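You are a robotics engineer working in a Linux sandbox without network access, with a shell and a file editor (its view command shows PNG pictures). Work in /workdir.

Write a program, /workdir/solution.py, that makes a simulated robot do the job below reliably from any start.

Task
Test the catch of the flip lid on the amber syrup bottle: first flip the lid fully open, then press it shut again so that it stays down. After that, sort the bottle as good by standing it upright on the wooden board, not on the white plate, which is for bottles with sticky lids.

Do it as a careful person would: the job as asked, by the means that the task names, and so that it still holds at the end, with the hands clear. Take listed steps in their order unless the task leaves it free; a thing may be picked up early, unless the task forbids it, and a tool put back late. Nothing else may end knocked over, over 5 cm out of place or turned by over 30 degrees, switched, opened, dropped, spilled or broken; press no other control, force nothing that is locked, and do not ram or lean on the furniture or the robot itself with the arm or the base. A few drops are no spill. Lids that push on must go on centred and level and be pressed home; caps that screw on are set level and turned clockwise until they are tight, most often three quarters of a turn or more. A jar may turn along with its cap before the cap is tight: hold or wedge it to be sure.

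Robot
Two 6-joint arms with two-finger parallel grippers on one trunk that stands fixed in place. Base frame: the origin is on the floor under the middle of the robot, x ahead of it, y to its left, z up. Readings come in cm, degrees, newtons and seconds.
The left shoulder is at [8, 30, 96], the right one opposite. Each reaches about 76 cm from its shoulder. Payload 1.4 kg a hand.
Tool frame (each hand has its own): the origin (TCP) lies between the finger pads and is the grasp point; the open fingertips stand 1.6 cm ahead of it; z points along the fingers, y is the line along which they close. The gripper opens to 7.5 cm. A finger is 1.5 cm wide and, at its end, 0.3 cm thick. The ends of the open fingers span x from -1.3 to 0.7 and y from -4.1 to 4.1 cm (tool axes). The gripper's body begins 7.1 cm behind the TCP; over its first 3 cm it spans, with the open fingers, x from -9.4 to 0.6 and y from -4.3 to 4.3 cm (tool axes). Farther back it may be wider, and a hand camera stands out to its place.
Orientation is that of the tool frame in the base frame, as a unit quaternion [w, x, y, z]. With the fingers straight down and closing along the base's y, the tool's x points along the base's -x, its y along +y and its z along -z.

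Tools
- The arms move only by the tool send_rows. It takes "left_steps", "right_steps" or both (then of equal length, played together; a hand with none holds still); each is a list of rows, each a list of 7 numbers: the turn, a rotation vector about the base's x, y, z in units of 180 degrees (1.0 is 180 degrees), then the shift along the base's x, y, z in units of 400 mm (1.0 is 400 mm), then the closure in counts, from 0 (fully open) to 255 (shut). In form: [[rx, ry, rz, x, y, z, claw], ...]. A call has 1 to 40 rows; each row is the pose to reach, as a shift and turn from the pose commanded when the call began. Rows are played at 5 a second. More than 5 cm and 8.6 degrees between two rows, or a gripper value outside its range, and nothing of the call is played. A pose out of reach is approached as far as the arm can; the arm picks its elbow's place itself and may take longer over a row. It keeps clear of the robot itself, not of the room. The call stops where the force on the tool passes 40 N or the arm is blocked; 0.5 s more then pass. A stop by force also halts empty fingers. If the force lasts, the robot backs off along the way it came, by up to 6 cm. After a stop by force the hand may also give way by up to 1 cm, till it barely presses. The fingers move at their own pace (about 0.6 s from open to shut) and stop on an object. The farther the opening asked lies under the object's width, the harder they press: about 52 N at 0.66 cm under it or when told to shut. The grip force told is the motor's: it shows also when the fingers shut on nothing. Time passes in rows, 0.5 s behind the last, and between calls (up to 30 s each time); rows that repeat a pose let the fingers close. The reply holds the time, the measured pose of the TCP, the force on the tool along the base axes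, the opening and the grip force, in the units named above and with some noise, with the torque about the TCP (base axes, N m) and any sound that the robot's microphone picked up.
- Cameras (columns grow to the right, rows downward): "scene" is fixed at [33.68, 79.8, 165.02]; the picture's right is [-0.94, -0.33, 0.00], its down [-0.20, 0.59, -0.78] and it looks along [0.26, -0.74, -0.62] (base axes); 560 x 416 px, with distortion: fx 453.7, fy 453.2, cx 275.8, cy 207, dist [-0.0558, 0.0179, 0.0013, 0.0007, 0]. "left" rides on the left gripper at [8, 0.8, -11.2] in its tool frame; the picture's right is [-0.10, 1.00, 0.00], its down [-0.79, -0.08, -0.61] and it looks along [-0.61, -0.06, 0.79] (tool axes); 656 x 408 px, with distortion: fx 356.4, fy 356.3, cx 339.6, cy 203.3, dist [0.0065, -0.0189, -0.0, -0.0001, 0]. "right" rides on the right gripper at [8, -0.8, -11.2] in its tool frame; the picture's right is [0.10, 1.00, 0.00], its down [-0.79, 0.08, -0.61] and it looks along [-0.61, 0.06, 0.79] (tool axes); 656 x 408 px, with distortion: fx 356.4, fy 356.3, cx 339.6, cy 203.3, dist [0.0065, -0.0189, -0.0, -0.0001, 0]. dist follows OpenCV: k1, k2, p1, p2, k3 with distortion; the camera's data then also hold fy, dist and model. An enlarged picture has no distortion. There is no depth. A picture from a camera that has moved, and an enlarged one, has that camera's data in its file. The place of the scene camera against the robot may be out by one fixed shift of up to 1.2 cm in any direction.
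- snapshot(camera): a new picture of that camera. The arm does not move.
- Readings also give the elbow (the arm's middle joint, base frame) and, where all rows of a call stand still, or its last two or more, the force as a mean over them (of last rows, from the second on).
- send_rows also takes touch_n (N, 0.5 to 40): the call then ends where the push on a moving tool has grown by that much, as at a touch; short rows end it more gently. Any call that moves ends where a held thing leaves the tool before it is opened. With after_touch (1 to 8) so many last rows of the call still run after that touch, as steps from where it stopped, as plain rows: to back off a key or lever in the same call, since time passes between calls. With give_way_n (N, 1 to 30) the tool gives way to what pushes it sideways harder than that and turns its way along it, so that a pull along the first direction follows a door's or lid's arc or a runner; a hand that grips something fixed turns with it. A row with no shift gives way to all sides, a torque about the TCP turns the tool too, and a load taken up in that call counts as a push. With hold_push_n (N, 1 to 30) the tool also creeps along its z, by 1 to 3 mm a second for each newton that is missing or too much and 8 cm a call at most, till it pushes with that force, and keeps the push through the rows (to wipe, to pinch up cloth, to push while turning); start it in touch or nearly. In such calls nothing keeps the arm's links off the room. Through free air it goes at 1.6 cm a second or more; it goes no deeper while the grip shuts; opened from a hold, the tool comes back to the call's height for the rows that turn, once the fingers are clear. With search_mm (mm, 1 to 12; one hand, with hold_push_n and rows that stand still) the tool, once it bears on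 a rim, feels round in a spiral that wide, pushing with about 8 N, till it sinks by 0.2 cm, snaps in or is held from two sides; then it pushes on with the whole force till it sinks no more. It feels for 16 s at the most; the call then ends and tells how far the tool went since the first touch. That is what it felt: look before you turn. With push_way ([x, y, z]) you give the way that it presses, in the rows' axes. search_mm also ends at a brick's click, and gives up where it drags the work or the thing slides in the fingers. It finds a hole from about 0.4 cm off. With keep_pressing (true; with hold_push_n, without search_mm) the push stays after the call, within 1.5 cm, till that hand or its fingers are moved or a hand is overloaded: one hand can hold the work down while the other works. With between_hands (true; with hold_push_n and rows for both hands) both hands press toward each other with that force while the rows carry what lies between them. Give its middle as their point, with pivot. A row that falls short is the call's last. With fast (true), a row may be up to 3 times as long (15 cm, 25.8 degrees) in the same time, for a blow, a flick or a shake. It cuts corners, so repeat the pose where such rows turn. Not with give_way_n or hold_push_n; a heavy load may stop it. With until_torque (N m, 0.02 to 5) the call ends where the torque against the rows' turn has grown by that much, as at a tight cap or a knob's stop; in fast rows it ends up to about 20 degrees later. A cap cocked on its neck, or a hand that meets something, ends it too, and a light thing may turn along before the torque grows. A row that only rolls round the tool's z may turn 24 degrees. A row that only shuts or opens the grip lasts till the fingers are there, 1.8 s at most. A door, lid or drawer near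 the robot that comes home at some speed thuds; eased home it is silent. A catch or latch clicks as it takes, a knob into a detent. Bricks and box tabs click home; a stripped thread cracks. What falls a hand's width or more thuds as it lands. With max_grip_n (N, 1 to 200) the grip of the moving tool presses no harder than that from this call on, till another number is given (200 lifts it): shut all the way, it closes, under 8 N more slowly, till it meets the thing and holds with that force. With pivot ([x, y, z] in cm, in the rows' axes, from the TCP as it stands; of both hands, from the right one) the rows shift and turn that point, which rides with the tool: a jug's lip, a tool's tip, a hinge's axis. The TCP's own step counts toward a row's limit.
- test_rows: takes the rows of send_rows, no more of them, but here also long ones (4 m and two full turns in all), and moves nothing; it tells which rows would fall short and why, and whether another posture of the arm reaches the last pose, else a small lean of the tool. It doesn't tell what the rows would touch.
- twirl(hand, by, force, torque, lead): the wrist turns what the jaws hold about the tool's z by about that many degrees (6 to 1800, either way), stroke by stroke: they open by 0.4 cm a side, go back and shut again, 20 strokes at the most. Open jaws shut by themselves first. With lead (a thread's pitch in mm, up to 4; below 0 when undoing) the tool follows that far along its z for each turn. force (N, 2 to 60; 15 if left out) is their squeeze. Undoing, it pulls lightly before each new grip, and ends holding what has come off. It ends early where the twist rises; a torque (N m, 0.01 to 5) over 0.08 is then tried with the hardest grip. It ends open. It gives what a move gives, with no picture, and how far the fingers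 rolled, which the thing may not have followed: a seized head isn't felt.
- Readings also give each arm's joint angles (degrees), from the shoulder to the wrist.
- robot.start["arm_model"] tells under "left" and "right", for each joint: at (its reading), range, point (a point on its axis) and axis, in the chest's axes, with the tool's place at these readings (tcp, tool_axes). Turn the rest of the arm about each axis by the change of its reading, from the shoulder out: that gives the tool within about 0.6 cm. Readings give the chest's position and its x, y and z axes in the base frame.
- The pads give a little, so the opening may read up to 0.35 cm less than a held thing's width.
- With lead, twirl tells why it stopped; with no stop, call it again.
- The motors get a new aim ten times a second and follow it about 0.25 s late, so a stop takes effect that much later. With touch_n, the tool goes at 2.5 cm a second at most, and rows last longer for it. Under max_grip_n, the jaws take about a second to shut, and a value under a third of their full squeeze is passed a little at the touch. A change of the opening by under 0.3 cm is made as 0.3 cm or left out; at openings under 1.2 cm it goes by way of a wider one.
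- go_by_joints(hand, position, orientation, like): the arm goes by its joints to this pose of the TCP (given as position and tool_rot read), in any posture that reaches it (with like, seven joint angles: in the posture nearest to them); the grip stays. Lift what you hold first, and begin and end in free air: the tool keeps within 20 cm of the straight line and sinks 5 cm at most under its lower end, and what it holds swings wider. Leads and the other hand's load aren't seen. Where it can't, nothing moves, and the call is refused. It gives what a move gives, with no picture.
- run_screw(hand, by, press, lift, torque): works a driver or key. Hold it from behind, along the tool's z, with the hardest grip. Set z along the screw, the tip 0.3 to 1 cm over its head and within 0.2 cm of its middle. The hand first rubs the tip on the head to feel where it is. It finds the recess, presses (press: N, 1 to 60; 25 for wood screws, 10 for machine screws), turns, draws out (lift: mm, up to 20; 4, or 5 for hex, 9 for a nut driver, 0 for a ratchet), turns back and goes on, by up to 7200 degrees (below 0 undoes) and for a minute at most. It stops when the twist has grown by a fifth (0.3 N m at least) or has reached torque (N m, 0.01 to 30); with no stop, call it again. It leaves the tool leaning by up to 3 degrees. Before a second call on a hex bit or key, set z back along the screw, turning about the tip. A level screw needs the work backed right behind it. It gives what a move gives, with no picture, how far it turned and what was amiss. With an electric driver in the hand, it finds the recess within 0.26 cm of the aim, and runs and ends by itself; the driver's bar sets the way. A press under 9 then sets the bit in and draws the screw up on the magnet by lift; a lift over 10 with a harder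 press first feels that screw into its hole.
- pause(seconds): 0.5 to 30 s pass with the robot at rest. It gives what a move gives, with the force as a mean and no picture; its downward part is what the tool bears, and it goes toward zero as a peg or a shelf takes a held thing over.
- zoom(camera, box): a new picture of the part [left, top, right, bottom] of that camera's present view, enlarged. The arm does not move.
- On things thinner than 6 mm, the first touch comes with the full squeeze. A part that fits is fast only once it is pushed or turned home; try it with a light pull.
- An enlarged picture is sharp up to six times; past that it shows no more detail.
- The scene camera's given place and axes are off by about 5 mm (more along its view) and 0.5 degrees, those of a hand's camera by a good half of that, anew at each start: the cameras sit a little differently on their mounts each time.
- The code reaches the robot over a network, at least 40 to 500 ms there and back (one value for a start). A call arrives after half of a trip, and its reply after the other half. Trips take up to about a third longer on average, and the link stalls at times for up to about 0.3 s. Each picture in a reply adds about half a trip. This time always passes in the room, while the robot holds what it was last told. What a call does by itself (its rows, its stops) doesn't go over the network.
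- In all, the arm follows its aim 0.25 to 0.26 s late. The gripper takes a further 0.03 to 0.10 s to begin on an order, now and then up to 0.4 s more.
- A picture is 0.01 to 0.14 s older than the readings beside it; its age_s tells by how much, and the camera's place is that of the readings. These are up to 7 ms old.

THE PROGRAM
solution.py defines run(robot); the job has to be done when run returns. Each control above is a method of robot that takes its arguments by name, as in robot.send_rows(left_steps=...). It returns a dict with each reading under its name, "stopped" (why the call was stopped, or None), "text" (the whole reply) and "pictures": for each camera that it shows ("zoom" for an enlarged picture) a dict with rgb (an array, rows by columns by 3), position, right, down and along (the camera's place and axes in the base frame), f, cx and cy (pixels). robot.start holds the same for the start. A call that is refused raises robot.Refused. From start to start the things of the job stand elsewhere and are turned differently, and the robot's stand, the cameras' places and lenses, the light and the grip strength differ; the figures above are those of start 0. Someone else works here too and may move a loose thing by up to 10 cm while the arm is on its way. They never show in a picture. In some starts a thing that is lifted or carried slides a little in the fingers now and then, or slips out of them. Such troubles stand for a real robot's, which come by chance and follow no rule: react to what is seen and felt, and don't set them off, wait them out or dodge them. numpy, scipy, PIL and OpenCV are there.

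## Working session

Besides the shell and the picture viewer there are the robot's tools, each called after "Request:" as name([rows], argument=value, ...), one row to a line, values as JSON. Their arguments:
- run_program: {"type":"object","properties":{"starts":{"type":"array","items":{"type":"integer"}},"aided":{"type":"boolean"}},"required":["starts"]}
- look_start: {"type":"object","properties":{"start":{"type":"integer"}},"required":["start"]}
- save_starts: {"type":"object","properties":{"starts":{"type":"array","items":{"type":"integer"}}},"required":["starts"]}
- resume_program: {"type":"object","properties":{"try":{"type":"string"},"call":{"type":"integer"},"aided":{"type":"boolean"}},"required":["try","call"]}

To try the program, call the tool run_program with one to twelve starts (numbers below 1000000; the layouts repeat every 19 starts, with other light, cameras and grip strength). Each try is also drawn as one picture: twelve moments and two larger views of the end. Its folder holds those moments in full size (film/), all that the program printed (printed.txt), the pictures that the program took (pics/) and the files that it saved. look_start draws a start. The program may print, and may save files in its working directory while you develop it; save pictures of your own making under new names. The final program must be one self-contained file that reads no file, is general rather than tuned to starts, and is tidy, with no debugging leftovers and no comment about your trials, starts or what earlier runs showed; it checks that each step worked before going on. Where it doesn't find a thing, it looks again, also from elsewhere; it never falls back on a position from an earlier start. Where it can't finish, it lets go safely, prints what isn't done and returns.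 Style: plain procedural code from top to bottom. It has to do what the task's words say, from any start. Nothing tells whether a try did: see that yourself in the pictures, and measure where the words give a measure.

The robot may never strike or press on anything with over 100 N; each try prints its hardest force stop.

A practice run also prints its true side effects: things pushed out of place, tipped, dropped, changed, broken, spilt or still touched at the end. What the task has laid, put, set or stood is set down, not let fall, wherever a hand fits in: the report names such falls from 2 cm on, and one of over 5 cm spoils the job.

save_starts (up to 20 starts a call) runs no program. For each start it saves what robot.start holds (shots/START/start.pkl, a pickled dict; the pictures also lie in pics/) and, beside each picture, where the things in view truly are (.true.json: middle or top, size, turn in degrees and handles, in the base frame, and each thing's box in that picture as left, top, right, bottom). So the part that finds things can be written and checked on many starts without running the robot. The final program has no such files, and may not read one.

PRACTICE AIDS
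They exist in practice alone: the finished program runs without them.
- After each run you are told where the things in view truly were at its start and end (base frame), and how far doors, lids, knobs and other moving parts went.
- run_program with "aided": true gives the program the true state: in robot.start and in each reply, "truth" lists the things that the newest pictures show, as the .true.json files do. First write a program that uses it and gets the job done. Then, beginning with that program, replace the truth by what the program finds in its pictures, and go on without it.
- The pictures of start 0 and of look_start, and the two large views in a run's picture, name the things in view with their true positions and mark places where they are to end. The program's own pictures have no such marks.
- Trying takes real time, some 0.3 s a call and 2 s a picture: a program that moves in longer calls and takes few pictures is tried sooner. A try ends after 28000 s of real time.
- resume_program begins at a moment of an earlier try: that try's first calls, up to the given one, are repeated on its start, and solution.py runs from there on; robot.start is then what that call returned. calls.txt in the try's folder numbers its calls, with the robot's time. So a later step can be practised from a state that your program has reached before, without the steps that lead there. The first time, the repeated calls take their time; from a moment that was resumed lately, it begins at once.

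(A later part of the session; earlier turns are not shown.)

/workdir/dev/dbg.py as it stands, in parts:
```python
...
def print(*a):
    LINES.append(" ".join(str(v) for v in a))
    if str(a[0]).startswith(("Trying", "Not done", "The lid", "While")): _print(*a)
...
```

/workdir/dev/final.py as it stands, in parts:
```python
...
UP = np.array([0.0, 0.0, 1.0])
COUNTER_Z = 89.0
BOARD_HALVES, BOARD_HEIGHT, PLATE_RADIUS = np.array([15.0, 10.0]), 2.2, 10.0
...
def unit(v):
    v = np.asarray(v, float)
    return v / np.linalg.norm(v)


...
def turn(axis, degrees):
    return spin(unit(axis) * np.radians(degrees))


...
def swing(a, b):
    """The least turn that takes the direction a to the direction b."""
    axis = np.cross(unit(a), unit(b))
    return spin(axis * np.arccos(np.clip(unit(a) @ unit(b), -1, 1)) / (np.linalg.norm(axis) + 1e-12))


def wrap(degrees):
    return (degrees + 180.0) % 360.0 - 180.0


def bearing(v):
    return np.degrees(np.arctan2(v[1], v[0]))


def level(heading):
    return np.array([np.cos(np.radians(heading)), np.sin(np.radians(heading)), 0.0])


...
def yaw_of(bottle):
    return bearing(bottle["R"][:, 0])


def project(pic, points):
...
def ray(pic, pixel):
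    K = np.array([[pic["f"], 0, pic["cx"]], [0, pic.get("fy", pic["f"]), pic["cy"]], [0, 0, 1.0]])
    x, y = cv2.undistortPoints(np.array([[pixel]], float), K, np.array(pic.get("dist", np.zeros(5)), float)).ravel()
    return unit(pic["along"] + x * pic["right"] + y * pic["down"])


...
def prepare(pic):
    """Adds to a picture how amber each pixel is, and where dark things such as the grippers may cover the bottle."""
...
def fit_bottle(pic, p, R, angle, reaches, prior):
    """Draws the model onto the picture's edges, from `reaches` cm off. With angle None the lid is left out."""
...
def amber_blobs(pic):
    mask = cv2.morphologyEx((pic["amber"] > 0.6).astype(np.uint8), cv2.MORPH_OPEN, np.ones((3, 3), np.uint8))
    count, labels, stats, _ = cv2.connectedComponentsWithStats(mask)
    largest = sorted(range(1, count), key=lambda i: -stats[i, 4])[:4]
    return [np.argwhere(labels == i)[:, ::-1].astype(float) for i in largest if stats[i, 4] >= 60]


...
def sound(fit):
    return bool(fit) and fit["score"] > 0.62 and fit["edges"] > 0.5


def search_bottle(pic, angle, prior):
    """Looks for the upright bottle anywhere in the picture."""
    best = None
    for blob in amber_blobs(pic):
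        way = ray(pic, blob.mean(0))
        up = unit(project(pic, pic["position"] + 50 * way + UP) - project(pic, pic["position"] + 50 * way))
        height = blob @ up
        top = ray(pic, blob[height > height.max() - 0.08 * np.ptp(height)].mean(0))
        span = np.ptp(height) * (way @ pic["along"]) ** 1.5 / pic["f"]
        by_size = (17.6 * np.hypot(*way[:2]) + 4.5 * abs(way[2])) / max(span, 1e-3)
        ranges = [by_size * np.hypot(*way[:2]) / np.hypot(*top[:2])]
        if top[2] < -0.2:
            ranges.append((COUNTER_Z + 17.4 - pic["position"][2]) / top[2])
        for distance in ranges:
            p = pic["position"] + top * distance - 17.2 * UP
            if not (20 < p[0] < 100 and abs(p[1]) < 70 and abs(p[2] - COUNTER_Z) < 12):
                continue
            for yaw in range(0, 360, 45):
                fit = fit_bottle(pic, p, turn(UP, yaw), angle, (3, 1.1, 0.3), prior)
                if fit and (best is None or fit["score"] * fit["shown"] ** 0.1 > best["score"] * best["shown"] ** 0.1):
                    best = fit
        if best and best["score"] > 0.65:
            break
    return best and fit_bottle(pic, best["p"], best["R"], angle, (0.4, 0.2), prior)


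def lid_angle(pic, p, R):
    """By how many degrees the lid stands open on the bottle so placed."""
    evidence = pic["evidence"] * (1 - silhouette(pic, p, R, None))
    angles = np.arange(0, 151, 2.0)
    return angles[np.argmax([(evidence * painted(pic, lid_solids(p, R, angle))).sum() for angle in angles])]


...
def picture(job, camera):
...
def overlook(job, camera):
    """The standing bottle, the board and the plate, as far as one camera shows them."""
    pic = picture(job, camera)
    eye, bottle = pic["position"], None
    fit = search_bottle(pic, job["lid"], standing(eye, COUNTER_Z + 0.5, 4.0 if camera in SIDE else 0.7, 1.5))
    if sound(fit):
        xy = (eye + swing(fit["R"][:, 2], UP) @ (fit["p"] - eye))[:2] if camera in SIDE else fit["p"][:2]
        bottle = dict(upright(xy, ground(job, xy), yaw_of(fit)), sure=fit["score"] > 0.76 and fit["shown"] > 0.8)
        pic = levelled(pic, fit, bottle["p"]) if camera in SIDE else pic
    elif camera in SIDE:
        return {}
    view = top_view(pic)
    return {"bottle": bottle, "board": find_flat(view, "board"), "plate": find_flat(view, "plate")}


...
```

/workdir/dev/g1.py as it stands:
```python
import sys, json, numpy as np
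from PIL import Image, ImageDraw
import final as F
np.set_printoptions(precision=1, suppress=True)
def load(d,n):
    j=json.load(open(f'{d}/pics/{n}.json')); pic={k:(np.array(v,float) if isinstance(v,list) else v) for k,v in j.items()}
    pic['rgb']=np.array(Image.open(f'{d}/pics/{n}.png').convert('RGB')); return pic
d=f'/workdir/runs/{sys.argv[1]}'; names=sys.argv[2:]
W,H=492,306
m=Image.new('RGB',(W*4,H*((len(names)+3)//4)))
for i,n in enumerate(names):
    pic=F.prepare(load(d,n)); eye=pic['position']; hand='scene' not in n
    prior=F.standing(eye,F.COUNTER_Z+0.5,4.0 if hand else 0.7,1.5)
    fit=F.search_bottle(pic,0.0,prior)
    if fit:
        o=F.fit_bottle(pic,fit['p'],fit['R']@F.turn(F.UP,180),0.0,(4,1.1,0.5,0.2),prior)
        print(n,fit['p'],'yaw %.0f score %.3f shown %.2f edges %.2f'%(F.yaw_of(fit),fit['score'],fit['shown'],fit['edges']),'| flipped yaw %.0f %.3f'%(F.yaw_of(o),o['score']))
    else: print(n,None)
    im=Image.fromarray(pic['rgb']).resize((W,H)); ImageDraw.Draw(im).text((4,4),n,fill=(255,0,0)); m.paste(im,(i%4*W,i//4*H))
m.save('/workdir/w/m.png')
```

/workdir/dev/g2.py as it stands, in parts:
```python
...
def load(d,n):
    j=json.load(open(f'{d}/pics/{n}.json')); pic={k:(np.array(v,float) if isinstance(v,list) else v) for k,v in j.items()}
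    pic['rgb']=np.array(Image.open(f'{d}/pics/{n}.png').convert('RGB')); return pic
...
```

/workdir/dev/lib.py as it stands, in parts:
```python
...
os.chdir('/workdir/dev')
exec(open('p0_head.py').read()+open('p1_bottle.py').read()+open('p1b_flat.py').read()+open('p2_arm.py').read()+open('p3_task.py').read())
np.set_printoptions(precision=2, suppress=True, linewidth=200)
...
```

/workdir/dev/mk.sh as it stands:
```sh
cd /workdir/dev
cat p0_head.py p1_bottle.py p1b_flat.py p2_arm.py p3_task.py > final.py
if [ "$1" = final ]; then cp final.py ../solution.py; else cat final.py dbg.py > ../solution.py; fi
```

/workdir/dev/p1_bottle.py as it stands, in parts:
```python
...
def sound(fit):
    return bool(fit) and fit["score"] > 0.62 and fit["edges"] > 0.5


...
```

```bash
cd /workdir/dev; cat > g6.py <<'E'
import sys, glob, pickle, re, json, time, importlib, numpy as np
from PIL import Image
from multiprocessing import Pool
import cv2; cv2.setNumThreads(1)
N=importlib.import_module(sys.argv[1])
def judge(pic,cam,lid,true,tag):
    t0=time.process_time(); pic=N.prepare(pic); N.picture=lambda job,c: pic
    keep={}; sb=N.search_bottle
    def spy(*a): keep['fit']=sb(*a); return keep['fit']
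    N.search_bottle=spy
    try: b=N.overlook({'lid':lid,'board':None},cam).get('bottle')
    finally: N.search_bottle=sb
    r={'tag':tag,'cam':cam,'found':bool(b),'t':time.process_time()-t0}
    if b:
        f=keep['fit']; eye=pic['position']; foot=eye+N.swing(f['R'][:,2],N.UP)@(f['p']-eye)
        r.update(err=float(np.linalg.norm(b['p'][:2]-true[0])),dyaw=float(N.wrap(N.yaw_of(b)-true[1])),z=float(f['p'][2]),footz=float(foot[2]),lean=float(np.degrees(np.arccos(f['R'][2,2]))),
                 score=float(f['score']),shown=float(f['shown']),edges=float(f['edges']),sure=bool(b['sure']))
    return r
def one(f):
    if f.endswith('.png'):
        pic={k:(np.array(v,float) if isinstance(v,list) else v) for k,v in json.load(open(f[:-3]+'json')).items()}
        pic['rgb']=np.array(Image.open(f).convert('RGB'))
        return [judge(pic,'right',0.0,(np.array([46.3,-7.4]),172),f.split('/')[3]+' '+f.split('/')[-1])]
    out=[]; truth={}; last=None; pend=[]
    for l in open(f.replace('log.pkl','dbg.txt')):
        m=re.search(r'b \(\[([^\]]*)\], (-?[\d.]+),',l)
        if m:
            last=(np.array(m.group(1).split(','),float)[:2],float(m.group(2)))
            for i in pend: truth[i]=last
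            pend=[]
        m=re.search(r'picture (\d+) ',l)
        if m: pend.append(int(m.group(1)))
    for i,e in enumerate(pickle.load(open(f,'rb'))):
        if e['who']=='overlook' and i in truth: out.append(judge(e['pic'],e['camera'],e['lid'],truth[i],f"{f.split('/')[3]} {i}"))
    return out
if __name__=='__main__':
    fs=[f'/workdir/runs/027_start311/pics/{n}_right.png' for n in ('045','053','061')]+sorted(f for r in ('016','020','021','024') for f in glob.glob(f'/workdir/runs/{r}_start*/log.pkl'))
    res=sum(Pool(2).map(one,fs,1),[]); pickle.dump(res,open(f'g6_{sys.argv[1]}.pkl','wb'))
    for cam in ('scene','right','left'):
        rs=[r for r in res if r['cam']==cam]; fo=[r for r in rs if r['found']]; ok=[r for r in fo if r['err']<5]
        print(cam,len(rs),'found',len(fo),'ok',len(ok),'flipped',sum(abs(r['dyaw'])>90 for r in fo),'err',np.percentile([r['err'] for r in fo],[50,90,100]).round(1),'time %.1f'%np.mean([r['t'] for r in rs]))
        for k in ('z','footz','lean','edges'): print('   ',k,np.percentile([r[k] for r in ok],[0,2,50,98,100]).round(2))
    for r in res:
        if r['found'] and r['err']>=4.2 or '311' in r['tag']: print({k:(round(v,2) if isinstance(v,float) else v) for k,v in r.items()})
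E
time OMP_NUM_THREADS=1 timeout 570 python3 g6.py final_027
```

```text
scene 175 found 123 ok 123 flipped 14 err [1.1 1.6 2.7] time 1.3
    z [86.7  87.91 89.25 90.78 91.04]
    footz [87.41 88.24 89.38 90.38 90.51]
    lean [0.02 0.05 0.2  0.47 0.53]
    edges [0.59 0.62 0.69 0.76 0.76]
right 71 found 48 ok 45 flipped 0 err [ 1.1  2.5 15.5] time 1.5
    z [86.53 86.55 87.96 90.8  90.89]
    footz [88.22 88.22 88.91 89.75 90.64]
    lean [0.16 0.31 1.95 4.32 4.46]
    edges [0.51 0.51 0.7  0.74 0.75]
left 50 found 48 ok 48 flipped 0 err [2.5 3.2 3.6] time 1.0
    z [85.06 86.67 89.75 92.25 92.74]
    footz [88.7  88.76 89.55 90.07 90.12]
    lean [0.41 0.53 2.01 4.11 7.41]
    edges [0.63 0.63 0.72 0.76 0.76]
{'tag': '027_start311 045_right.png', 'cam': 'right', 'found': True, 't': 1.68, 'err': 15.49, 'dyaw': 9.49, 'z': 79.2, 'footz': 88.43, 'lean': 10.11, 'score': 0.77, 'shown': 0.94, 'edges': 0.5, 'sure': True}
{'tag': '027_start311 053_right.png', 'cam': 'right', 'found': True, 't': 2.0, 'err': 15.24, 'dyaw': 6.68, 'z': 79.44, 'footz': 88.5, 'lean': 10.04, 'score': 0.77, 'shown': 0.93, 'edges': 0.52, 'sure': True}
{'tag': '027_start311 061_right.png', 'cam': 'right', 'found': True, 't': 1.9, 'err': 14.36, 'dyaw': 5.36, 'z': 79.87, 'footz': 88.49, 'lean': 9.76, 'score': 0.78, 'shown': 0.93, 'edges': 0.51, 'sure': True}
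real	3m17.015s
user	6m21.919s
sys	0m1.216s
```

```bash
cd /workdir/dev; python3 - <<'E'
s=open('p1_bottle.py').read()
i=s.index('def search_bottle'); j=s.index('def lid_angle')
s=s[:i]+'''def likely_places(pic, blob):
    """Where a bottle that shows as this blob would stand, going by its size, by its top and by its foot."""
    eye, way = pic["position"], ray(pic, blob.mean(0))
    height = blob @ unit(project(pic, eye + 50 * way + UP) - project(pic, eye + 50 * way))
    top, foot = (ray(pic, blob[np.abs(height - end) <= 0.08 * np.ptp(height)].mean(0)) for end in (height.max(), height.min()))
    span = np.ptp(height) * (way @ pic["along"]) ** 1.5 / pic["f"]
    distance = (17.6 * np.hypot(*way[:2]) + 4.5 * abs(way[2])) / max(span, 1e-3)
    places = [eye + top * distance * np.hypot(*way[:2]) / np.hypot(*top[:2]) - 17.2 * UP]
    if top[2] < -0.2:
        places.append(eye + top * (COUNTER_Z + 17.4 - eye[2]) / top[2] - 17.2 * UP)
    if foot[2] < -0.2:
        places.append(eye + foot * (COUNTER_Z - eye[2]) / foot[2] + level(bearing(foot)))
    return [p for p in places if 20 < p[0] < 100 and abs(p[1]) < 70 and abs(p[2] - COUNTER_Z) < 12]


def search_bottle(pic, angle, prior):
    """Looks for the upright bottle anywhere in the picture."""
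    best = None
    for blob in amber_blobs(pic):
        for p in likely_places(pic, blob):
            for yaw in range(0, 360, 45):
                fit = fit_bottle(pic, p, turn(UP, yaw), angle, (3, 1.1, 0.3), prior)
                if fit and (best is None or fit["score"] * fit["shown"] ** 0.1 > best["score"] * best["shown"] ** 0.1):
                    best = fit
        if best and best["score"] > 0.65:
            break
    return best and fit_bottle(pic, best["p"], best["R"], angle, (0.4, 0.2), prior)


'''+s[j:]
open('p1_bottle.py','w').write(s)
s=open('p3_task.py').read()
a='''    if sound(fit):
        xy = (eye'''
b='''    if sound(fit) and abs(fit["p"][2] - COUNTER_Z - BOARD_HEIGHT / 2) < 7:
        xy = (eye'''
assert s.count(a)==1
open('p3_task.py','w').write(s.replace(a,b))
E
cat p0_head.py p1_bottle.py p1b_flat.py p2_arm.py p3_task.py > final.py; time OMP_NUM_THREADS=1 timeout 570 python3 g6.py final
```

```text
scene 175 found 123 ok 123 flipped 14 err [1.  1.7 2.7] time 1.8
    z [86.7  87.91 89.25 90.78 91.04]
    footz [87.41 88.23 89.38 90.39 90.51]
    lean [0.02 0.05 0.2  0.47 0.53]
    edges [0.59 0.62 0.69 0.76 0.76]
right 71 found 67 ok 66 flipped 1 err [ 0.9  2.1 26.6] time 2.0
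    z [86.53 86.57 87.96 90.75 90.89]
    footz [88.21 88.23 88.95 89.54 89.58]
    lean [0.16 0.36 1.99 4.41 4.81]
    edges [0.52 0.53 0.68 0.75 0.75]
left 50 found 50 ok 50 flipped 0 err [2.5 3.1 3.6] time 1.4
    z [85.06 86.74 89.75 92.23 92.73]
    footz [88.7  88.76 89.56 90.05 90.06]
    lean [0.41 0.54 2.01 3.99 7.42]
    edges [0.62 0.63 0.72 0.76 0.76]
{'tag': '027_start311 045_right.png', 'cam': 'right', 'found': True, 't': 2.37, 'err': 0.86, 'dyaw': -4.49, 'z': 87.66, 'footz': 89.27, 'lean': 2.41, 'score': 0.87, 'shown': 0.65, 'edges': 0.67, 'sure': False}
{'tag': '027_start311 053_right.png', 'cam': 'right', 'found': True, 't': 2.4, 'err': 0.84, 'dyaw': -4.58, 'z': 87.71, 'footz': 89.15, 'lean': 2.19, 'score': 0.87, 'shown': 0.64, 'edges': 0.65, 'sure': False}
{'tag': '027_start311 061_right.png', 'cam': 'right', 'found': True, 't': 2.33, 'err': 0.81, 'dyaw': -4.6, 'z': 87.76, 'footz': 89.18, 'lean': 2.17, 'score': 0.87, 'shown': 0.65, 'edges': 0.66, 'sure': False}
{'tag': '021_start81 16', 'cam': 'right', 'found': True, 't': 2.98, 'err': 26.58, 'dyaw': 110.66, 'z': 91.43, 'footz': 89.66, 'lean': 1.62, 'score': 0.79, 'shown': 0.1, 'edges': 0.63, 'sure': False}
real	4m33.529s
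user	8m56.863s
sys	0m1.175s
```

```bash
cd /workdir/dev; python3 - <<'E'
import pickle,numpy as np
res=pickle.load(open('g6_final.pkl','rb'))
for cam in ('scene','right','left'):
    print(cam,np.sort([r['shown'] for r in res if r['cam']==cam and r['found'] and r['err']<5])[:14].round(2))
print([(r['tag'],r['cam'],round(r['score'],2),round(r['shown'],2),r['sure']) for r in res if r['found'] and abs(r['dyaw'])>25])
E
```

```text
scene [0.72 0.75 0.77 0.79 0.79 0.79 0.81 0.87 0.88 0.94 0.99 0.99 1.   1.  ]
right [0.25 0.45 0.47 0.48 0.5  0.52 0.54 0.54 0.56 0.57 0.57 0.58 0.59 0.59]
left [0.43 0.5  0.66 0.67 0.71 0.73 0.75 0.78 0.8  0.82 0.82 0.83 0.84 0.87]
[('020_start69 6', 'scene', 0.73, 1.0, False), ('020_start69 15', 'scene', 0.7, 1.0, False), ('020_start69 24', 'scene', 0.71, 1.0, False), ('020_start69 34', 'scene', 0.71, 1.0, False), ('020_start69 43', 'scene', 0.72, 1.0, False), ('020_start69 53', 'scene', 0.75, 1.0, False), ('020_start69 62', 'scene', 0.73, 1.0, False), ('020_start69 66', 'scene', 0.73, 1.0, False), ('020_start69 68', 'scene', 0.73, 1.0, False), ('020_start69 77', 'scene', 0.73, 1.0, False), ('021_start69 6', 'scene', 0.73, 1.0, False), ('021_start69 17', 'scene', 0.71, 1.0, False), ('021_start81 16', 'right', 0.79, 0.1, False), ('024_start131313 14', 'scene', 0.64, 1.0, False), ('024_start131313 25', 'scene', 0.62, 1.0, False)]
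```

```bash
cd /workdir/dev; python3 - <<'E'
s=open('p1_bottle.py').read()
a='''fit["score"] > 0.62 and fit["edges"] > 0.5
'''
assert s.count(a)==1
open('p1_bottle.py','w').write(s.replace(a,'''fit["score"] > 0.62 and fit["edges"] > 0.5 and fit["shown"] > 0.35
'''))
E
bash mk.sh final; diff final_027.py ../solution.py; cp ../solution.py final_029.py; awk '{ if (length>m) m=length } END {print m}' ../solution.py
```

```text
367c367,382
<     return bool(fit) and fit["score"] > 0.62 and fit["edges"] > 0.5
---
>     return bool(fit) and fit["score"] > 0.62 and fit["edges"] > 0.5 and fit["shown"] > 0.35
> 
> 
> def likely_places(pic, blob):
>     """Where a bottle that shows as this blob would stand, going by its size, by its top and by its foot."""
>     eye, way = pic["position"], ray(pic, blob.mean(0))
>     height = blob @ unit(project(pic, eye + 50 * way + UP) - project(pic, eye + 50 * way))
>     top, foot = (ray(pic, blob[np.abs(height - end) <= 0.08 * np.ptp(height)].mean(0)) for end in (height.max(), height.min()))
>     span = np.ptp(height) * (way @ pic["along"]) ** 1.5 / pic["f"]
>     distance = (17.6 * np.hypot(*way[:2]) + 4.5 * abs(way[2])) / max(span, 1e-3)
>     places = [eye + top * distance * np.hypot(*way[:2]) / np.hypot(*top[:2]) - 17.2 * UP]
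>     if top[2] < -0.2:
>         places.append(eye + top * (COUNTER_Z + 17.4 - eye[2]) / top[2] - 17.2 * UP)
>     if foot[2] < -0.2:
>         places.append(eye + foot * (COUNTER_Z - eye[2]) / foot[2] + level(bearing(foot)))
>     return [p for p in places if 20 < p[0] < 100 and abs(p[1]) < 70 and abs(p[2] - COUNTER_Z) < 12]
374,386c389
<         way = ray(pic, blob.mean(0))
<         up = unit(project(pic, pic["position"] + 50 * way + UP) - project(pic, pic["position"] + 50 * way))
<         height = blob @ up
<         top = ray(pic, blob[height > height.max() - 0.08 * np.ptp(height)].mean(0))
<         span = np.ptp(height) * (way @ pic["along"]) ** 1.5 / pic["f"]
<         by_size = (17.6 * np.hypot(*way[:2]) + 4.5 * abs(way[2])) / max(span, 1e-3)
<         ranges = [by_size * np.hypot(*way[:2]) / np.hypot(*top[:2])]
<         if top[2] < -0.2:
<             ranges.append((COUNTER_Z + 17.4 - pic["position"][2]) / top[2])
<         for distance in ranges:
<             p = pic["position"] + top * distance - 17.2 * UP
<             if not (20 < p[0] < 100 and abs(p[1]) < 70 and abs(p[2] - COUNTER_Z) < 12):
<                 continue
---
>         for p in likely_places(pic, blob):
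714c717
<     if sound(fit):
---
>     if sound(fit) and abs(fit["p"][2] - COUNTER_Z - BOARD_HEIGHT / 2) < 7:
127
```

Request:
run_program(starts=[311,400,401,402,403,404,405,406,407,408], aided=false)

```text
start 311: the program ran to its end; ended at 390 s after 212 calls; force stops 0; side effects: none; picture: runs/029_start311/film.png
truly, at the start (base frame, cm): cane syrup bottle flip lid middle [66.4, -10.0, 106.1], turned to -0.0 degrees (shut 0.0, open 150.0); cane syrup bottle middle [66.4, -10.0, 97.3], turned 88.0 degrees; cutting board middle [73.1, 15.3, 90.1], turned -39.0 degrees; dish cabinet drawer middle [54.2, 7.5, 76.2], slid to 0.0 (shut 0.0, open 39.0)
truly, at the end (base frame, cm): cane syrup bottle flip lid middle [73.3, 15.7, 108.3], turned to -0.0 degrees (shut 0.0, open 150.0); cane syrup bottle middle [73.3, 15.7, 99.5], turned -12.0 degrees; cutting board middle [73.1, 15.3, 90.1], turned -39.0 degrees
truly, parts that move: cane syrup bottle flip lid turns from 0 (shut) to 150 (open) degrees: -0 at the start, -0 to 150 on the way, -0 at the end; dish cabinet drawer slides from 0 (shut) to 390 (open) mm: 0 at the start, 0 to 0 on the way, 0 at the end
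Trying again: the bottle stands elsewhere now
Trying again: stopped in row 11 (right hand): the held thing left the tool; the commanded pose is now the measured one
The lid was flipped open and pressed shut, and the bottle stands on the board.

start 400: the program ran to its end; ended at 373 s after 211 calls; force stops 0; side effects: none; picture: runs/029_start400/film.png
truly, at the start (base frame, cm): cane syrup bottle flip lid middle [50.7, -11.8, 106.1], turned to -0.0 degrees (shut 0.0, open 150.0); cane syrup bottle middle [50.7, -11.8, 97.3], turned 96.0 degrees; cutting board middle [63.1, 16.4, 90.1], turned -159.0 degrees; side plate middle [57.1, -34.0, 90.0], turned 0.0 degrees; dish cabinet drawer middle [59.2, 2.5, 76.2], slid to 0.0 (shut 0.0, open 39.0)
truly, at the end (base frame, cm): cane syrup bottle flip lid middle [65.6, 16.2, 108.3], turned to -0.0 degrees (shut 0.0, open 150.0); cane syrup bottle middle [65.6, 16.3, 99.5], turned -15.0 degrees; cutting board middle [63.1, 16.4, 90.1], turned -159.0 degrees; side plate middle [57.1, -34.0, 90.0], turned 0.0 degrees
truly, parts that move: cane syrup bottle flip lid turns from 0 (shut) to 150 (open) degrees: -0 at the start, -0 to 150 on the way, -0 at the end; dish cabinet drawer slides from 0 (shut) to 390 (open) mm: 0 at the start, 0 to 0 on the way, 0 at the end
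Trying again: the bottle has slid in the fingers
Trying again: stopped in row 10 (left hand): the held thing left the tool; the commanded pose is now the measured one
The lid was flipped open and pressed shut, and the bottle stands on the board.

start 401: the program ran to its end; ended at 263 s after 157 calls; force stops 0; side effects: none; picture: runs/029_start401/film.png
truly, at the start (base frame, cm): cane syrup bottle flip lid middle [48.8, -16.1, 106.1], turned to -0.0 degrees (shut 0.0, open 150.0); cane syrup bottle middle [48.8, -16.1, 97.3], turned -90.0 degrees; cutting board middle [55.1, 18.7, 90.1], turned 132.0 degrees; side plate middle [50.4, -39.0, 90.0], turned 0.0 degrees; dish cabinet drawer middle [54.2, -2.5, 76.2], slid to 0.0 (shut 0.0, open 39.0)
truly, at the end (base frame, cm): cane syrup bottle flip lid middle [54.1, 18.2, 108.3], turned to -0.0 degrees (shut 0.0, open 150.0); cane syrup bottle middle [54.1, 18.3, 99.5], turned -11.0 degrees; cutting board middle [55.1, 18.7, 90.1], turned 132.0 degrees; side plate middle [50.4, -39.0, 90.0], turned 0.0 degrees
truly, parts that move: cane syrup bottle flip lid turns from 0 (shut) to 150 (open) degrees: -0 at the start, -0 to 150 on the way, -0 at the end; dish cabinet drawer slides from 0 (shut) to 390 (open) mm: 0 at the start, 0 to 0 on the way, 0 at the end
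Trying again: the bottle has slid in the fingers
The lid was flipped open and pressed shut, and the bottle stands on the board.

start 402: the program ran to its end; ended at 237 s after 139 calls; force stops 0; side effects: none; picture: runs/029_start402/film.png
truly, at the start (base frame, cm): cane syrup bottle flip lid middle [48.8, -8.9, 106.1], turned to -0.0 degrees (shut 0.0, open 150.0); cane syrup bottle middle [48.8, -8.9, 97.3], turned -102.0 degrees; cutting board middle [68.7, 16.9, 90.1], turned 167.0 degrees; dish cabinet drawer middle [49.2, 2.5, 76.2], slid to 0.0 (shut 0.0, open 39.0); side plate middle [63.1, -34.0, 90.0], turned 0.0 degrees
truly, at the end (base frame, cm): cane syrup bottle flip lid middle [69.3, 15.4, 108.3], turned to -0.0 degrees (shut 0.0, open 150.0); cane syrup bottle middle [69.3, 15.4, 99.5], turned -15.0 degrees; cutting board middle [68.7, 16.9, 90.1], turned 167.0 degrees; side plate middle [63.1, -34.0, 90.0], turned 0.0 degrees
truly, parts that move: cane syrup bottle flip lid turns from 0 (shut) to 150 (open) degrees: -0 at the start, -0 to 150 on the way, -0 at the end; dish cabinet drawer slides from 0 (shut) to 390 (open) mm: 0 at the start, 0 to 0 on the way, 0 at the end
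Trying again: stopped in row 10 (right hand): the held thing left the tool; the commanded pose is now the measured one
The lid was flipped open and pressed shut, and the bottle stands on the board.

start 403: the program ran to its end; ended at 311 s after 140 calls; force stops 0; side effects: none; picture: runs/029_start403/film.png
truly, at the start (base frame, cm): cane syrup bottle flip lid middle [43.7, -14.4, 106.1], turned to -0.0 degrees (shut 0.0, open 150.0); cane syrup bottle middle [43.7, -14.4, 97.3], turned -177.0 degrees; cutting board middle [52.9, 22.0, 90.1], turned 93.0 degrees; side plate middle [48.1, -29.0, 90.0], turned 0.0 degrees; dish cabinet drawer middle [49.2, 7.5, 76.2], slid to 0.0 (shut 0.0, open 39.0)
truly, at the end (base frame, cm): cane syrup bottle flip lid middle [52.1, 23.5, 108.3], turned to -0.0 degrees (shut 0.0, open 150.0); cane syrup bottle middle [52.1, 23.5, 99.5], turned -11.0 degrees; cutting board middle [52.9, 22.0, 90.1], turned 93.0 degrees; side plate middle [48.1, -29.0, 90.0], turned 0.0 degrees
truly, parts that move: cane syrup bottle flip lid turns from 0 (shut) to 150 (open) degrees: -0 at the start, -0 to 150 on the way, -0 at the end; dish cabinet drawer slides from 0 (shut) to 390 (open) mm: 0 at the start, 0 to 0 on the way, 0 at the end
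The lid was flipped open and pressed shut, and the bottle stands on the board.

start 404: the program ran to its end; ended at 234 s after 133 calls; force stops 0; side effects: none; picture: runs/029_start404/film.png
truly, at the start (base frame, cm): cane syrup bottle flip lid middle [50.0, 1.3, 106.1], turned to -0.0 degrees (shut 0.0, open 150.0); cane syrup bottle middle [50.0, 1.3, 97.3], turned -99.0 degrees; cutting board middle [59.7, 24.8, 90.1], turned -79.0 degrees; side plate middle [65.0, -23.1, 90.0], turned 0.0 degrees; dish cabinet drawer middle [59.2, 2.5, 76.2], slid to 0.0 (shut 0.0, open 39.0)
truly, at the end (base frame, cm): cane syrup bottle flip lid middle [60.3, 26.4, 108.3], turned to -0.0 degrees (shut 0.0, open 150.0); cane syrup bottle middle [60.3, 26.5, 99.5], turned -5.0 degrees; cutting board middle [59.7, 24.8, 90.1], turned -79.0 degrees; side plate middle [65.0, -23.1, 90.0], turned 0.0 degrees
truly, parts that move: cane syrup bottle flip lid turns from 0 (shut) to 150 (open) degrees: -0 at the start, -0 to 150 on the way, -0 at the end; dish cabinet drawer slides from 0 (shut) to 390 (open) mm: 0 at the start, 0 to 0 on the way, 0 at the end
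The lid was flipped open and pressed shut, and the bottle stands on the board.

start 405: the program ran to its end; ended at 217 s after 130 calls; force stops 0; side effects: none; picture: runs/029_start405/film.png
truly, at the start (base frame, cm): cane syrup bottle flip lid middle [46.7, -11.4, 106.1], turned to -0.0 degrees (shut 0.0, open 150.0); cane syrup bottle middle [46.7, -11.4, 97.3], turned -143.0 degrees; cutting board middle [53.1, 17.6, 90.1], turned 24.0 degrees; side plate middle [60.0, -38.5, 90.0], turned 0.0 degrees; dish cabinet drawer middle [54.2, 2.5, 76.2], slid to 0.0 (shut 0.0, open 39.0)
truly, at the end (base frame, cm): cane syrup bottle flip lid middle [52.6, 17.6, 108.3], turned to -0.0 degrees (shut 0.0, open 150.0); cane syrup bottle middle [52.6, 17.6, 99.5], turned -18.0 degrees; cutting board middle [53.1, 17.6, 90.1], turned 24.0 degrees; side plate middle [60.0, -38.5, 90.0], turned 0.0 degrees
truly, parts that move: cane syrup bottle flip lid turns from 0 (shut) to 150 (open) degrees: -0 at the start, -0 to 150 on the way, -0 at the end; dish cabinet drawer slides from 0 (shut) to 390 (open) mm: 0 at the start, 0 to 0 on the way, 0 at the end
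The lid was flipped open and pressed shut, and the bottle stands on the board.

start 406: the program ran to its end; ended at 344 s after 186 calls; force stops 0; side effects: none; picture: runs/029_start406/film.png
truly, at the start (base frame, cm): cane syrup bottle flip lid middle [66.4, -10.0, 106.1], turned to -0.0 degrees (shut 0.0, open 150.0); cane syrup bottle middle [66.4, -10.0, 97.3], turned 88.0 degrees; cutting board middle [73.1, 15.3, 90.1], turned -39.0 degrees; dish cabinet drawer middle [54.2, 7.5, 76.2], slid to 0.0 (shut 0.0, open 39.0)
truly, at the end (base frame, cm): cane syrup bottle flip lid middle [74.1, 15.7, 108.3], turned to -0.0 degrees (shut 0.0, open 150.0); cane syrup bottle middle [74.1, 15.7, 99.5], turned -13.0 degrees; cutting board middle [73.1, 15.3, 90.1], turned -39.0 degrees
truly, parts that move: cane syrup bottle flip lid turns from 0 (shut) to 150 (open) degrees: -0 at the start, -0 to 150 on the way, -0 at the end; dish cabinet drawer slides from 0 (shut) to 390 (open) mm: 0 at the start, 0 to 0 on the way, 0 at the end
The lid was flipped open and pressed shut, and the bottle stands on the board.

start 407: the program ran to its end; ended at 216 s after 137 calls; force stops 0; side effects: none; picture: runs/029_start407/film.png
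truly, at the start (base frame, cm): cane syrup bottle flip lid middle [54.0, 5.2, 106.1], turned to -0.0 degrees (shut 0.0, open 150.0); cane syrup bottle middle [54.0, 5.2, 97.3], turned -48.0 degrees; cutting board middle [68.2, 35.1, 90.1], turned -1.0 degrees; side plate middle [60.0, -23.7, 90.0], turned 0.0 degrees; dish cabinet drawer middle [54.2, 2.5, 76.2], slid to 0.0 (shut 0.0, open 39.0)
truly, at the end (base frame, cm): cane syrup bottle flip lid middle [67.1, 34.0, 108.3], turned to -0.0 degrees (shut 0.0, open 150.0); cane syrup bottle middle [67.1, 34.1, 99.5], turned 4.0 degrees; cutting board middle [68.2, 35.1, 90.1], turned -1.0 degrees; side plate middle [60.0, -23.7, 90.0], turned 0.0 degrees
truly, parts that move: cane syrup bottle flip lid turns from 0 (shut) to 150 (open) degrees: -0 at the start, -0 to 150 on the way, -0 at the end; dish cabinet drawer slides from 0 (shut) to 390 (open) mm: 0 at the start, 0 to 0 on the way, 0 at the end
The lid was flipped open and pressed shut, and the bottle stands on the board.

start 408: the program ran to its end; ended at 222 s after 136 calls; force stops 0; side effects: none; picture: runs/029_start408/film.png
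truly, at the start (base frame, cm): cane syrup bottle flip lid middle [66.3, -0.1, 106.1], turned to -0.0 degrees (shut 0.0, open 150.0); cane syrup bottle middle [66.3, -0.1, 97.3], turned -29.0 degrees; cutting board middle [68.0, 25.8, 90.1], turned 64.0 degrees; side plate middle [60.0, -25.1, 90.0], turned 0.0 degrees; dish cabinet drawer middle [54.2, 7.5, 76.2], slid to 0.0 (shut 0.0, open 39.0)
truly, at the end (base frame, cm): cane syrup bottle flip lid middle [67.8, 25.9, 108.3], turned to -0.0 degrees (shut 0.0, open 150.0); cane syrup bottle middle [67.8, 25.9, 99.5], turned -2.0 degrees; cutting board middle [68.0, 25.8, 90.1], turned 64.0 degrees; side plate middle [60.0, -25.1, 90.0], turned 0.0 degrees
truly, parts that move: cane syrup bottle flip lid turns from 0 (shut) to 150 (open) degrees: -0 at the start, -0 to 150 on the way, -0 at the end; dish cabinet drawer slides from 0 (shut) to 390 (open) mm: 0 at the start, 0 to 0 on the way, 0 at the end
The lid was flipped open and pressed shut, and the bottle stands on the board.
```

Request:
run_program(starts=[409,410,411,412,413,414,415,416,417,418], aided=false)

```text
start 409: the program ran to its end; ended at 211 s after 129 calls; force stops 0; side effects: none; picture: runs/030_start409/film.png
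truly, at the start (base frame, cm): cane syrup bottle flip lid middle [45.5, -2.6, 106.1], turned to -0.0 degrees (shut 0.0, open 150.0); cane syrup bottle middle [45.5, -2.6, 97.3], turned -20.0 degrees; cutting board middle [53.9, 22.4, 90.1], turned -58.0 degrees; side plate middle [60.0, -20.7, 90.0], turned 0.0 degrees; dish cabinet drawer middle [54.2, 2.5, 76.2], slid to 0.0 (shut 0.0, open 39.0)
truly, at the end (base frame, cm): cane syrup bottle flip lid middle [53.2, 23.7, 108.3], turned to -0.0 degrees (shut 0.0, open 150.0); cane syrup bottle middle [53.2, 23.7, 99.5], turned -3.0 degrees; cutting board middle [53.9, 22.4, 90.1], turned -58.0 degrees; side plate middle [60.0, -20.7, 90.0], turned 0.0 degrees
truly, parts that move: cane syrup bottle flip lid turns from 0 (shut) to 150 (open) degrees: -0 at the start, -0 to 150 on the way, -0 at the end; dish cabinet drawer slides from 0 (shut) to 390 (open) mm: 0 at the start, 0 to 0 on the way, 0 at the end
The lid was flipped open and pressed shut, and the bottle stands on the board.

start 410: the program ran to its end; ended at 197 s after 121 calls; force stops 0; side effects: none; picture: runs/030_start410/film.png
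truly, at the start (base frame, cm): cane syrup bottle flip lid middle [57.9, -20.5, 106.1], turned to -0.0 degrees (shut 0.0, open 150.0); cane syrup bottle middle [57.9, -20.5, 97.3], turned -49.0 degrees; cutting board middle [58.6, 7.6, 90.1], turned -85.0 degrees; side plate middle [55.3, -39.0, 90.0], turned 0.0 degrees; dish cabinet drawer middle [54.2, -2.5, 76.2], slid to 0.0 (shut 0.0, open 39.0)
truly, at the end (base frame, cm): cane syrup bottle flip lid middle [58.1, 8.9, 108.3], turned to -0.0 degrees (shut 0.0, open 150.0); cane syrup bottle middle [58.1, 9.0, 99.5], turned -19.0 degrees; cutting board middle [58.6, 7.6, 90.1], turned -85.0 degrees; side plate middle [55.3, -39.0, 90.0], turned 0.0 degrees
truly, parts that move: cane syrup bottle flip lid turns from 0 (shut) to 150 (open) degrees: -0 at the start, -0 to 150 on the way, -0 at the end; dish cabinet drawer slides from 0 (shut) to 390 (open) mm: 0 at the start, 0 to 0 on the way, 0 at the end
The lid was flipped open and pressed shut, and the bottle stands on the board.

start 411: the program ran to its end; ended at 269 s after 137 calls; force stops 0; side effects: none; picture: runs/030_start411/film.png
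truly, at the start (base frame, cm): cane syrup bottle flip lid middle [62.3, -13.5, 106.1], turned to -0.0 degrees (shut 0.0, open 150.0); cane syrup bottle middle [62.3, -13.5, 97.3], turned -31.0 degrees; cutting board middle [56.6, 24.5, 90.1], turned 107.0 degrees; side plate middle [55.0, -34.0, 90.0], turned 0.0 degrees; dish cabinet drawer middle [54.2, 2.5, 76.2], slid to 0.0 (shut 0.0, open 39.0)
truly, at the end (base frame, cm): cane syrup bottle flip lid middle [56.9, 25.3, 108.3], turned to -0.0 degrees (shut 0.0, open 150.0); cane syrup bottle middle [56.9, 25.4, 99.5], turned -8.0 degrees; cutting board middle [56.6, 24.5, 90.1], turned 107.0 degrees; side plate middle [55.0, -34.0, 90.0], turned 0.0 degrees
truly, parts that move: cane syrup bottle flip lid turns from 0 (shut) to 150 (open) degrees: -0 at the start, -0 to 150 on the way, -0 at the end; dish cabinet drawer slides from 0 (shut) to 390 (open) mm: 0 at the start, 0 to 0 on the way, 0 at the end
The lid was flipped open and pressed shut, and the bottle stands on the board.

start 412: the program ran to its end; ended at 302 s after 168 calls; force stops 0; side effects: none; picture: runs/030_start412/film.png
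truly, at the start (base frame, cm): cane syrup bottle flip lid middle [59.2, -3.2, 106.1], turned to -0.0 degrees (shut 0.0, open 150.0); cane syrup bottle middle [59.2, -3.2, 97.3], turned 50.0 degrees; cutting board middle [55.7, 24.4, 90.1], turned -68.0 degrees; side plate middle [60.0, -29.2, 90.0], turned 0.0 degrees; dish cabinet drawer middle [54.2, -2.5, 76.2], slid to 0.0 (shut 0.0, open 39.0)
truly, at the end (base frame, cm): cane syrup bottle flip lid middle [55.7, 23.3, 108.3], turned to -0.0 degrees (shut 0.0, open 150.0); cane syrup bottle middle [55.7, 23.4, 99.5], turned -10.0 degrees; cutting board middle [55.7, 24.4, 90.1], turned -68.0 degrees; side plate middle [60.0, -29.2, 90.0], turned 0.0 degrees
truly, parts that move: cane syrup bottle flip lid turns from 0 (shut) to 150 (open) degrees: -0 at the start, -0 to 150 on the way, -0 at the end; dish cabinet drawer slides from 0 (shut) to 390 (open) mm: 0 at the start, 0 to 0 on the way, 0 at the end
Trying again: the bottle stands elsewhere now
The lid was flipped open and pressed shut, and the bottle stands on the board.

start 413: the program ran to its end; ended at 305 s after 175 calls; force stops 0; side effects: none; picture: runs/030_start413/film.png
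truly, at the start (base frame, cm): cane syrup bottle flip lid middle [45.4, -20.5, 106.1], turned to -0.0 degrees (shut 0.0, open 150.0); cane syrup bottle middle [45.4, -20.5, 97.3], turned 79.0 degrees; cutting board middle [57.5, 16.5, 90.1], turned -128.0 degrees; side plate middle [48.3, -39.0, 90.0], turned 0.0 degrees; dish cabinet drawer middle [54.2, -2.5, 76.2], slid to 0.0 (shut 0.0, open 39.0)
truly, at the end (base frame, cm): cane syrup bottle flip lid middle [59.8, 17.1, 108.3], turned to -0.0 degrees (shut 0.0, open 150.0); cane syrup bottle middle [59.8, 17.1, 99.5], turned -13.0 degrees; cutting board middle [57.5, 16.5, 90.1], turned -128.0 degrees; side plate middle [48.3, -39.0, 90.0], turned 0.0 degrees
truly, parts that move: cane syrup bottle flip lid turns from 0 (shut) to 150 (open) degrees: -0 at the start, -0 to 150 on the way, -0 at the end; dish cabinet drawer slides from 0 (shut) to 390 (open) mm: 0 at the start, 0 to 0 on the way, 0 at the end
The lid was flipped open and pressed shut, and the bottle stands on the board.

start 414: the program ran to its end; ended at 280 s after 155 calls; force stops 0; side effects: none; picture: runs/030_start414/film.png
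truly, at the start (base frame, cm): cane syrup bottle flip lid middle [51.9, -8.2, 106.1], turned to -0.0 degrees (shut 0.0, open 150.0); cane syrup bottle middle [51.9, -8.2, 97.3], turned 84.0 degrees; cutting board middle [50.4, 16.1, 90.1], turned 120.0 degrees; side plate middle [48.2, -34.0, 90.0], turned 0.0 degrees; dish cabinet drawer middle [49.2, 2.5, 76.2], slid to 0.0 (shut 0.0, open 39.0)
truly, at the end (base frame, cm): cane syrup bottle flip lid middle [50.6, 16.8, 108.3], turned to -0.0 degrees (shut 0.0, open 150.0); cane syrup bottle middle [50.6, 16.9, 99.5], turned -16.0 degrees; cutting board middle [50.4, 16.1, 90.1], turned 120.0 degrees; side plate middle [48.2, -34.0, 90.0], turned 0.0 degrees
truly, parts that move: cane syrup bottle flip lid turns from 0 (shut) to 150 (open) degrees: -0 at the start, -0 to 150 on the way, -0 at the end; dish cabinet drawer slides from 0 (shut) to 390 (open) mm: 0 at the start, 0 to 0 on the way, 0 at the end
The lid was flipped open and pressed shut, and the bottle stands on the board.

start 415: the program ran to its end; ended at 290 s after 168 calls; force stops 0; side effects: none; picture: runs/030_start415/film.png
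truly, at the start (base frame, cm): cane syrup bottle flip lid middle [54.9, 6.2, 106.1], turned to -0.0 degrees (shut 0.0, open 150.0); cane syrup bottle middle [54.9, 6.2, 97.3], turned -5.0 degrees; cutting board middle [65.3, 29.6, 90.1], turned -72.0 degrees; dish cabinet drawer middle [49.2, 7.5, 76.2], slid to 0.0 (shut 0.0, open 39.0); side plate middle [55.0, -20.9, 90.0], turned 0.0 degrees
truly, at the end (base frame, cm): cane syrup bottle flip lid middle [65.8, 32.3, 108.3], turned to -0.0 degrees (shut 0.0, open 150.0); cane syrup bottle middle [65.8, 32.3, 99.5], turned 4.0 degrees; cutting board middle [65.3, 29.6, 90.1], turned -72.0 degrees; side plate middle [55.0, -20.9, 90.0], turned 0.0 degrees
truly, parts that move: cane syrup bottle flip lid turns from 0 (shut) to 150 (open) degrees: -0 at the start, -0 to 150 on the way, -0 at the end; dish cabinet drawer slides from 0 (shut) to 390 (open) mm: 0 at the start, 0 to 0 on the way, 0 at the end
Trying again: the bottle has slid in the fingers
Trying again: the plate lies in the way now
The lid was flipped open and pressed shut, and the bottle stands on the board.

start 416: the program ran to its end; ended at 323 s after 182 calls; force stops 0; side effects: none; picture: runs/030_start416/film.png
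truly, at the start (base frame, cm): cane syrup bottle flip lid middle [51.5, -16.3, 106.1], turned to -0.0 degrees (shut 0.0, open 150.0); cane syrup bottle middle [51.5, -16.3, 97.3], turned 125.0 degrees; cutting board middle [61.1, 12.3, 90.1], turned 15.0 degrees; side plate middle [60.0, -34.2, 90.0], turned 0.0 degrees; dish cabinet drawer middle [54.2, -2.5, 76.2], slid to 0.0 (shut 0.0, open 39.0)
truly, at the end (base frame, cm): cane syrup bottle flip lid middle [61.6, 13.4, 108.3], turned to -0.0 degrees (shut 0.0, open 150.0); cane syrup bottle middle [61.6, 13.4, 99.5], turned -15.0 degrees; cutting board middle [61.1, 12.3, 90.1], turned 15.0 degrees; side plate middle [60.0, -34.2, 90.0], turned 0.0 degrees
truly, parts that move: cane syrup bottle flip lid turns from 0 (shut) to 150 (open) degrees: -0 at the start, -0 to 150 on the way, -0 at the end; dish cabinet drawer slides from 0 (shut) to 390 (open) mm: 0 at the start, 0 to 0 on the way, 0 at the end
The lid was flipped open and pressed shut, and the bottle stands on the board.

start 417: the program ran to its end; ended at 227 s after 137 calls; force stops 0; side effects: none; picture: runs/030_start417/film.png
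truly, at the start (base frame, cm): cane syrup bottle flip lid middle [59.7, 0.6, 106.1], turned to -0.0 degrees (shut 0.0, open 150.0); cane syrup bottle middle [59.7, 0.6, 97.3], turned -8.0 degrees; cutting board middle [71.0, 30.4, 90.1], turned 92.0 degrees; side plate middle [60.0, -23.1, 90.0], turned 0.0 degrees; dish cabinet drawer middle [54.2, 2.5, 76.2], slid to 0.0 (shut 0.0, open 39.0)
truly, at the end (base frame, cm): cane syrup bottle flip lid middle [71.5, 30.9, 108.3], turned to -0.0 degrees (shut 0.0, open 150.0); cane syrup bottle middle [71.5, 31.0, 99.5], turned 0.0 degrees; cutting board middle [71.0, 30.4, 90.1], turned 92.0 degrees; side plate middle [60.0, -23.1, 90.0], turned 0.0 degrees
truly, parts that move: cane syrup bottle flip lid turns from 0 (shut) to 150 (open) degrees: -0 at the start, -0 to 150 on the way, -0 at the end; dish cabinet drawer slides from 0 (shut) to 390 (open) mm: 0 at the start, 0 to 0 on the way, 0 at the end
The lid was flipped open and pressed shut, and the bottle stands on the board.

start 418: the program ran to its end; ended at 269 s after 160 calls; force stops 0; side effects: none; picture: runs/030_start418/film.png
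truly, at the start (base frame, cm): cane syrup bottle flip lid middle [61.3, -3.2, 106.1], turned to -0.0 degrees (shut 0.0, open 150.0); cane syrup bottle middle [61.3, -3.2, 97.3], turned 38.0 degrees; cutting board middle [59.1, 26.1, 90.1], turned -116.0 degrees; dish cabinet drawer middle [54.2, 7.5, 76.2], slid to 0.0 (shut 0.0, open 39.0); side plate middle [70.0, -29.0, 90.0], turned 0.0 degrees
truly, at the end (base frame, cm): cane syrup bottle flip lid middle [57.4, 25.3, 108.3], turned to -0.0 degrees (shut 0.0, open 150.0); cane syrup bottle middle [57.4, 25.4, 99.5], turned -7.0 degrees; cutting board middle [59.1, 26.1, 90.1], turned -116.0 degrees
truly, parts that move: cane syrup bottle flip lid turns from 0 (shut) to 150 (open) degrees: -0 at the start, -0 to 150 on the way, -0 at the end; dish cabinet drawer slides from 0 (shut) to 390 (open) mm: 0 at the start, 0 to 0 on the way, 0 at the end
The lid was flipped open and pressed shut, and the bottle stands on the board.
```

```bash
cd /workdir/dev; OMP_NUM_THREADS=1 python3 g1.py 029_start311 $(ls /workdir/runs/029_start311/pics | grep png | sed 's/.png//' | sed -n 4,19p)
```

```text
005_scene [68.7 -8.9 89.5] yaw -98 score 0.773 shown 0.87 edges 0.71 | flipped yaw 95 0.754
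008_right [ 66.9 -10.5  89.3] yaw 83 score 0.892 shown 1.00 edges 0.69 | flipped yaw -79 0.374
012_scene [68.7 -8.9 89.4] yaw -96 score 0.745 shown 0.87 edges 0.71 | flipped yaw 93 0.730
013_right [ 67.8 -11.2  87.2] yaw 90 score 0.866 shown 1.00 edges 0.68 | flipped yaw -95 0.460
016_right [ 66.8 -10.5  89.5] yaw 84 score 0.888 shown 1.00 edges 0.65 | flipped yaw -86 0.398
019_right [ 78.8 -12.9  94.6] yaw 175 score 0.646 shown 0.69 edges 0.37 | flipped yaw -27 0.633
024_scene [68.9 -8.7 89. ] yaw 90 score 0.817 shown 0.68 edges 0.63 | flipped yaw -92 0.395
032_scene [68.8 -9.  88.9] yaw 93 score 0.767 shown 0.87 edges 0.67 | flipped yaw -99 0.756
035_right [ 66.8 -10.9  89.1] yaw 89 score 0.893 shown 1.00 edges 0.69 | flipped yaw -96 0.352
038_right [72.3 -9.8 91.5] yaw 154 score 0.730 shown 0.57 edges 0.33 | flipped yaw -20 0.769
043_scene [68.4 -9.3 89.3] yaw 90 score 0.818 shown 0.62 edges 0.58 | flipped yaw -92 0.359
068_scene None
069_right [46.4 -8.2 87.7] yaw 149 score 0.851 shown 0.69 edges 0.59 | flipped yaw -29 0.275
070_left [48.1 -6.8 90.7] yaw 156 score 0.885 shown 0.87 edges 0.75 | flipped yaw -24 0.631
073_left [46.6 -6.9 89.8] yaw 157 score 0.836 shown 0.99 edges 0.66 | flipped yaw -28 0.390
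076_left [46.3 -7.3 90.1] yaw -50 score 0.818 shown 0.47 edges 0.54 | flipped yaw 150 0.790
```

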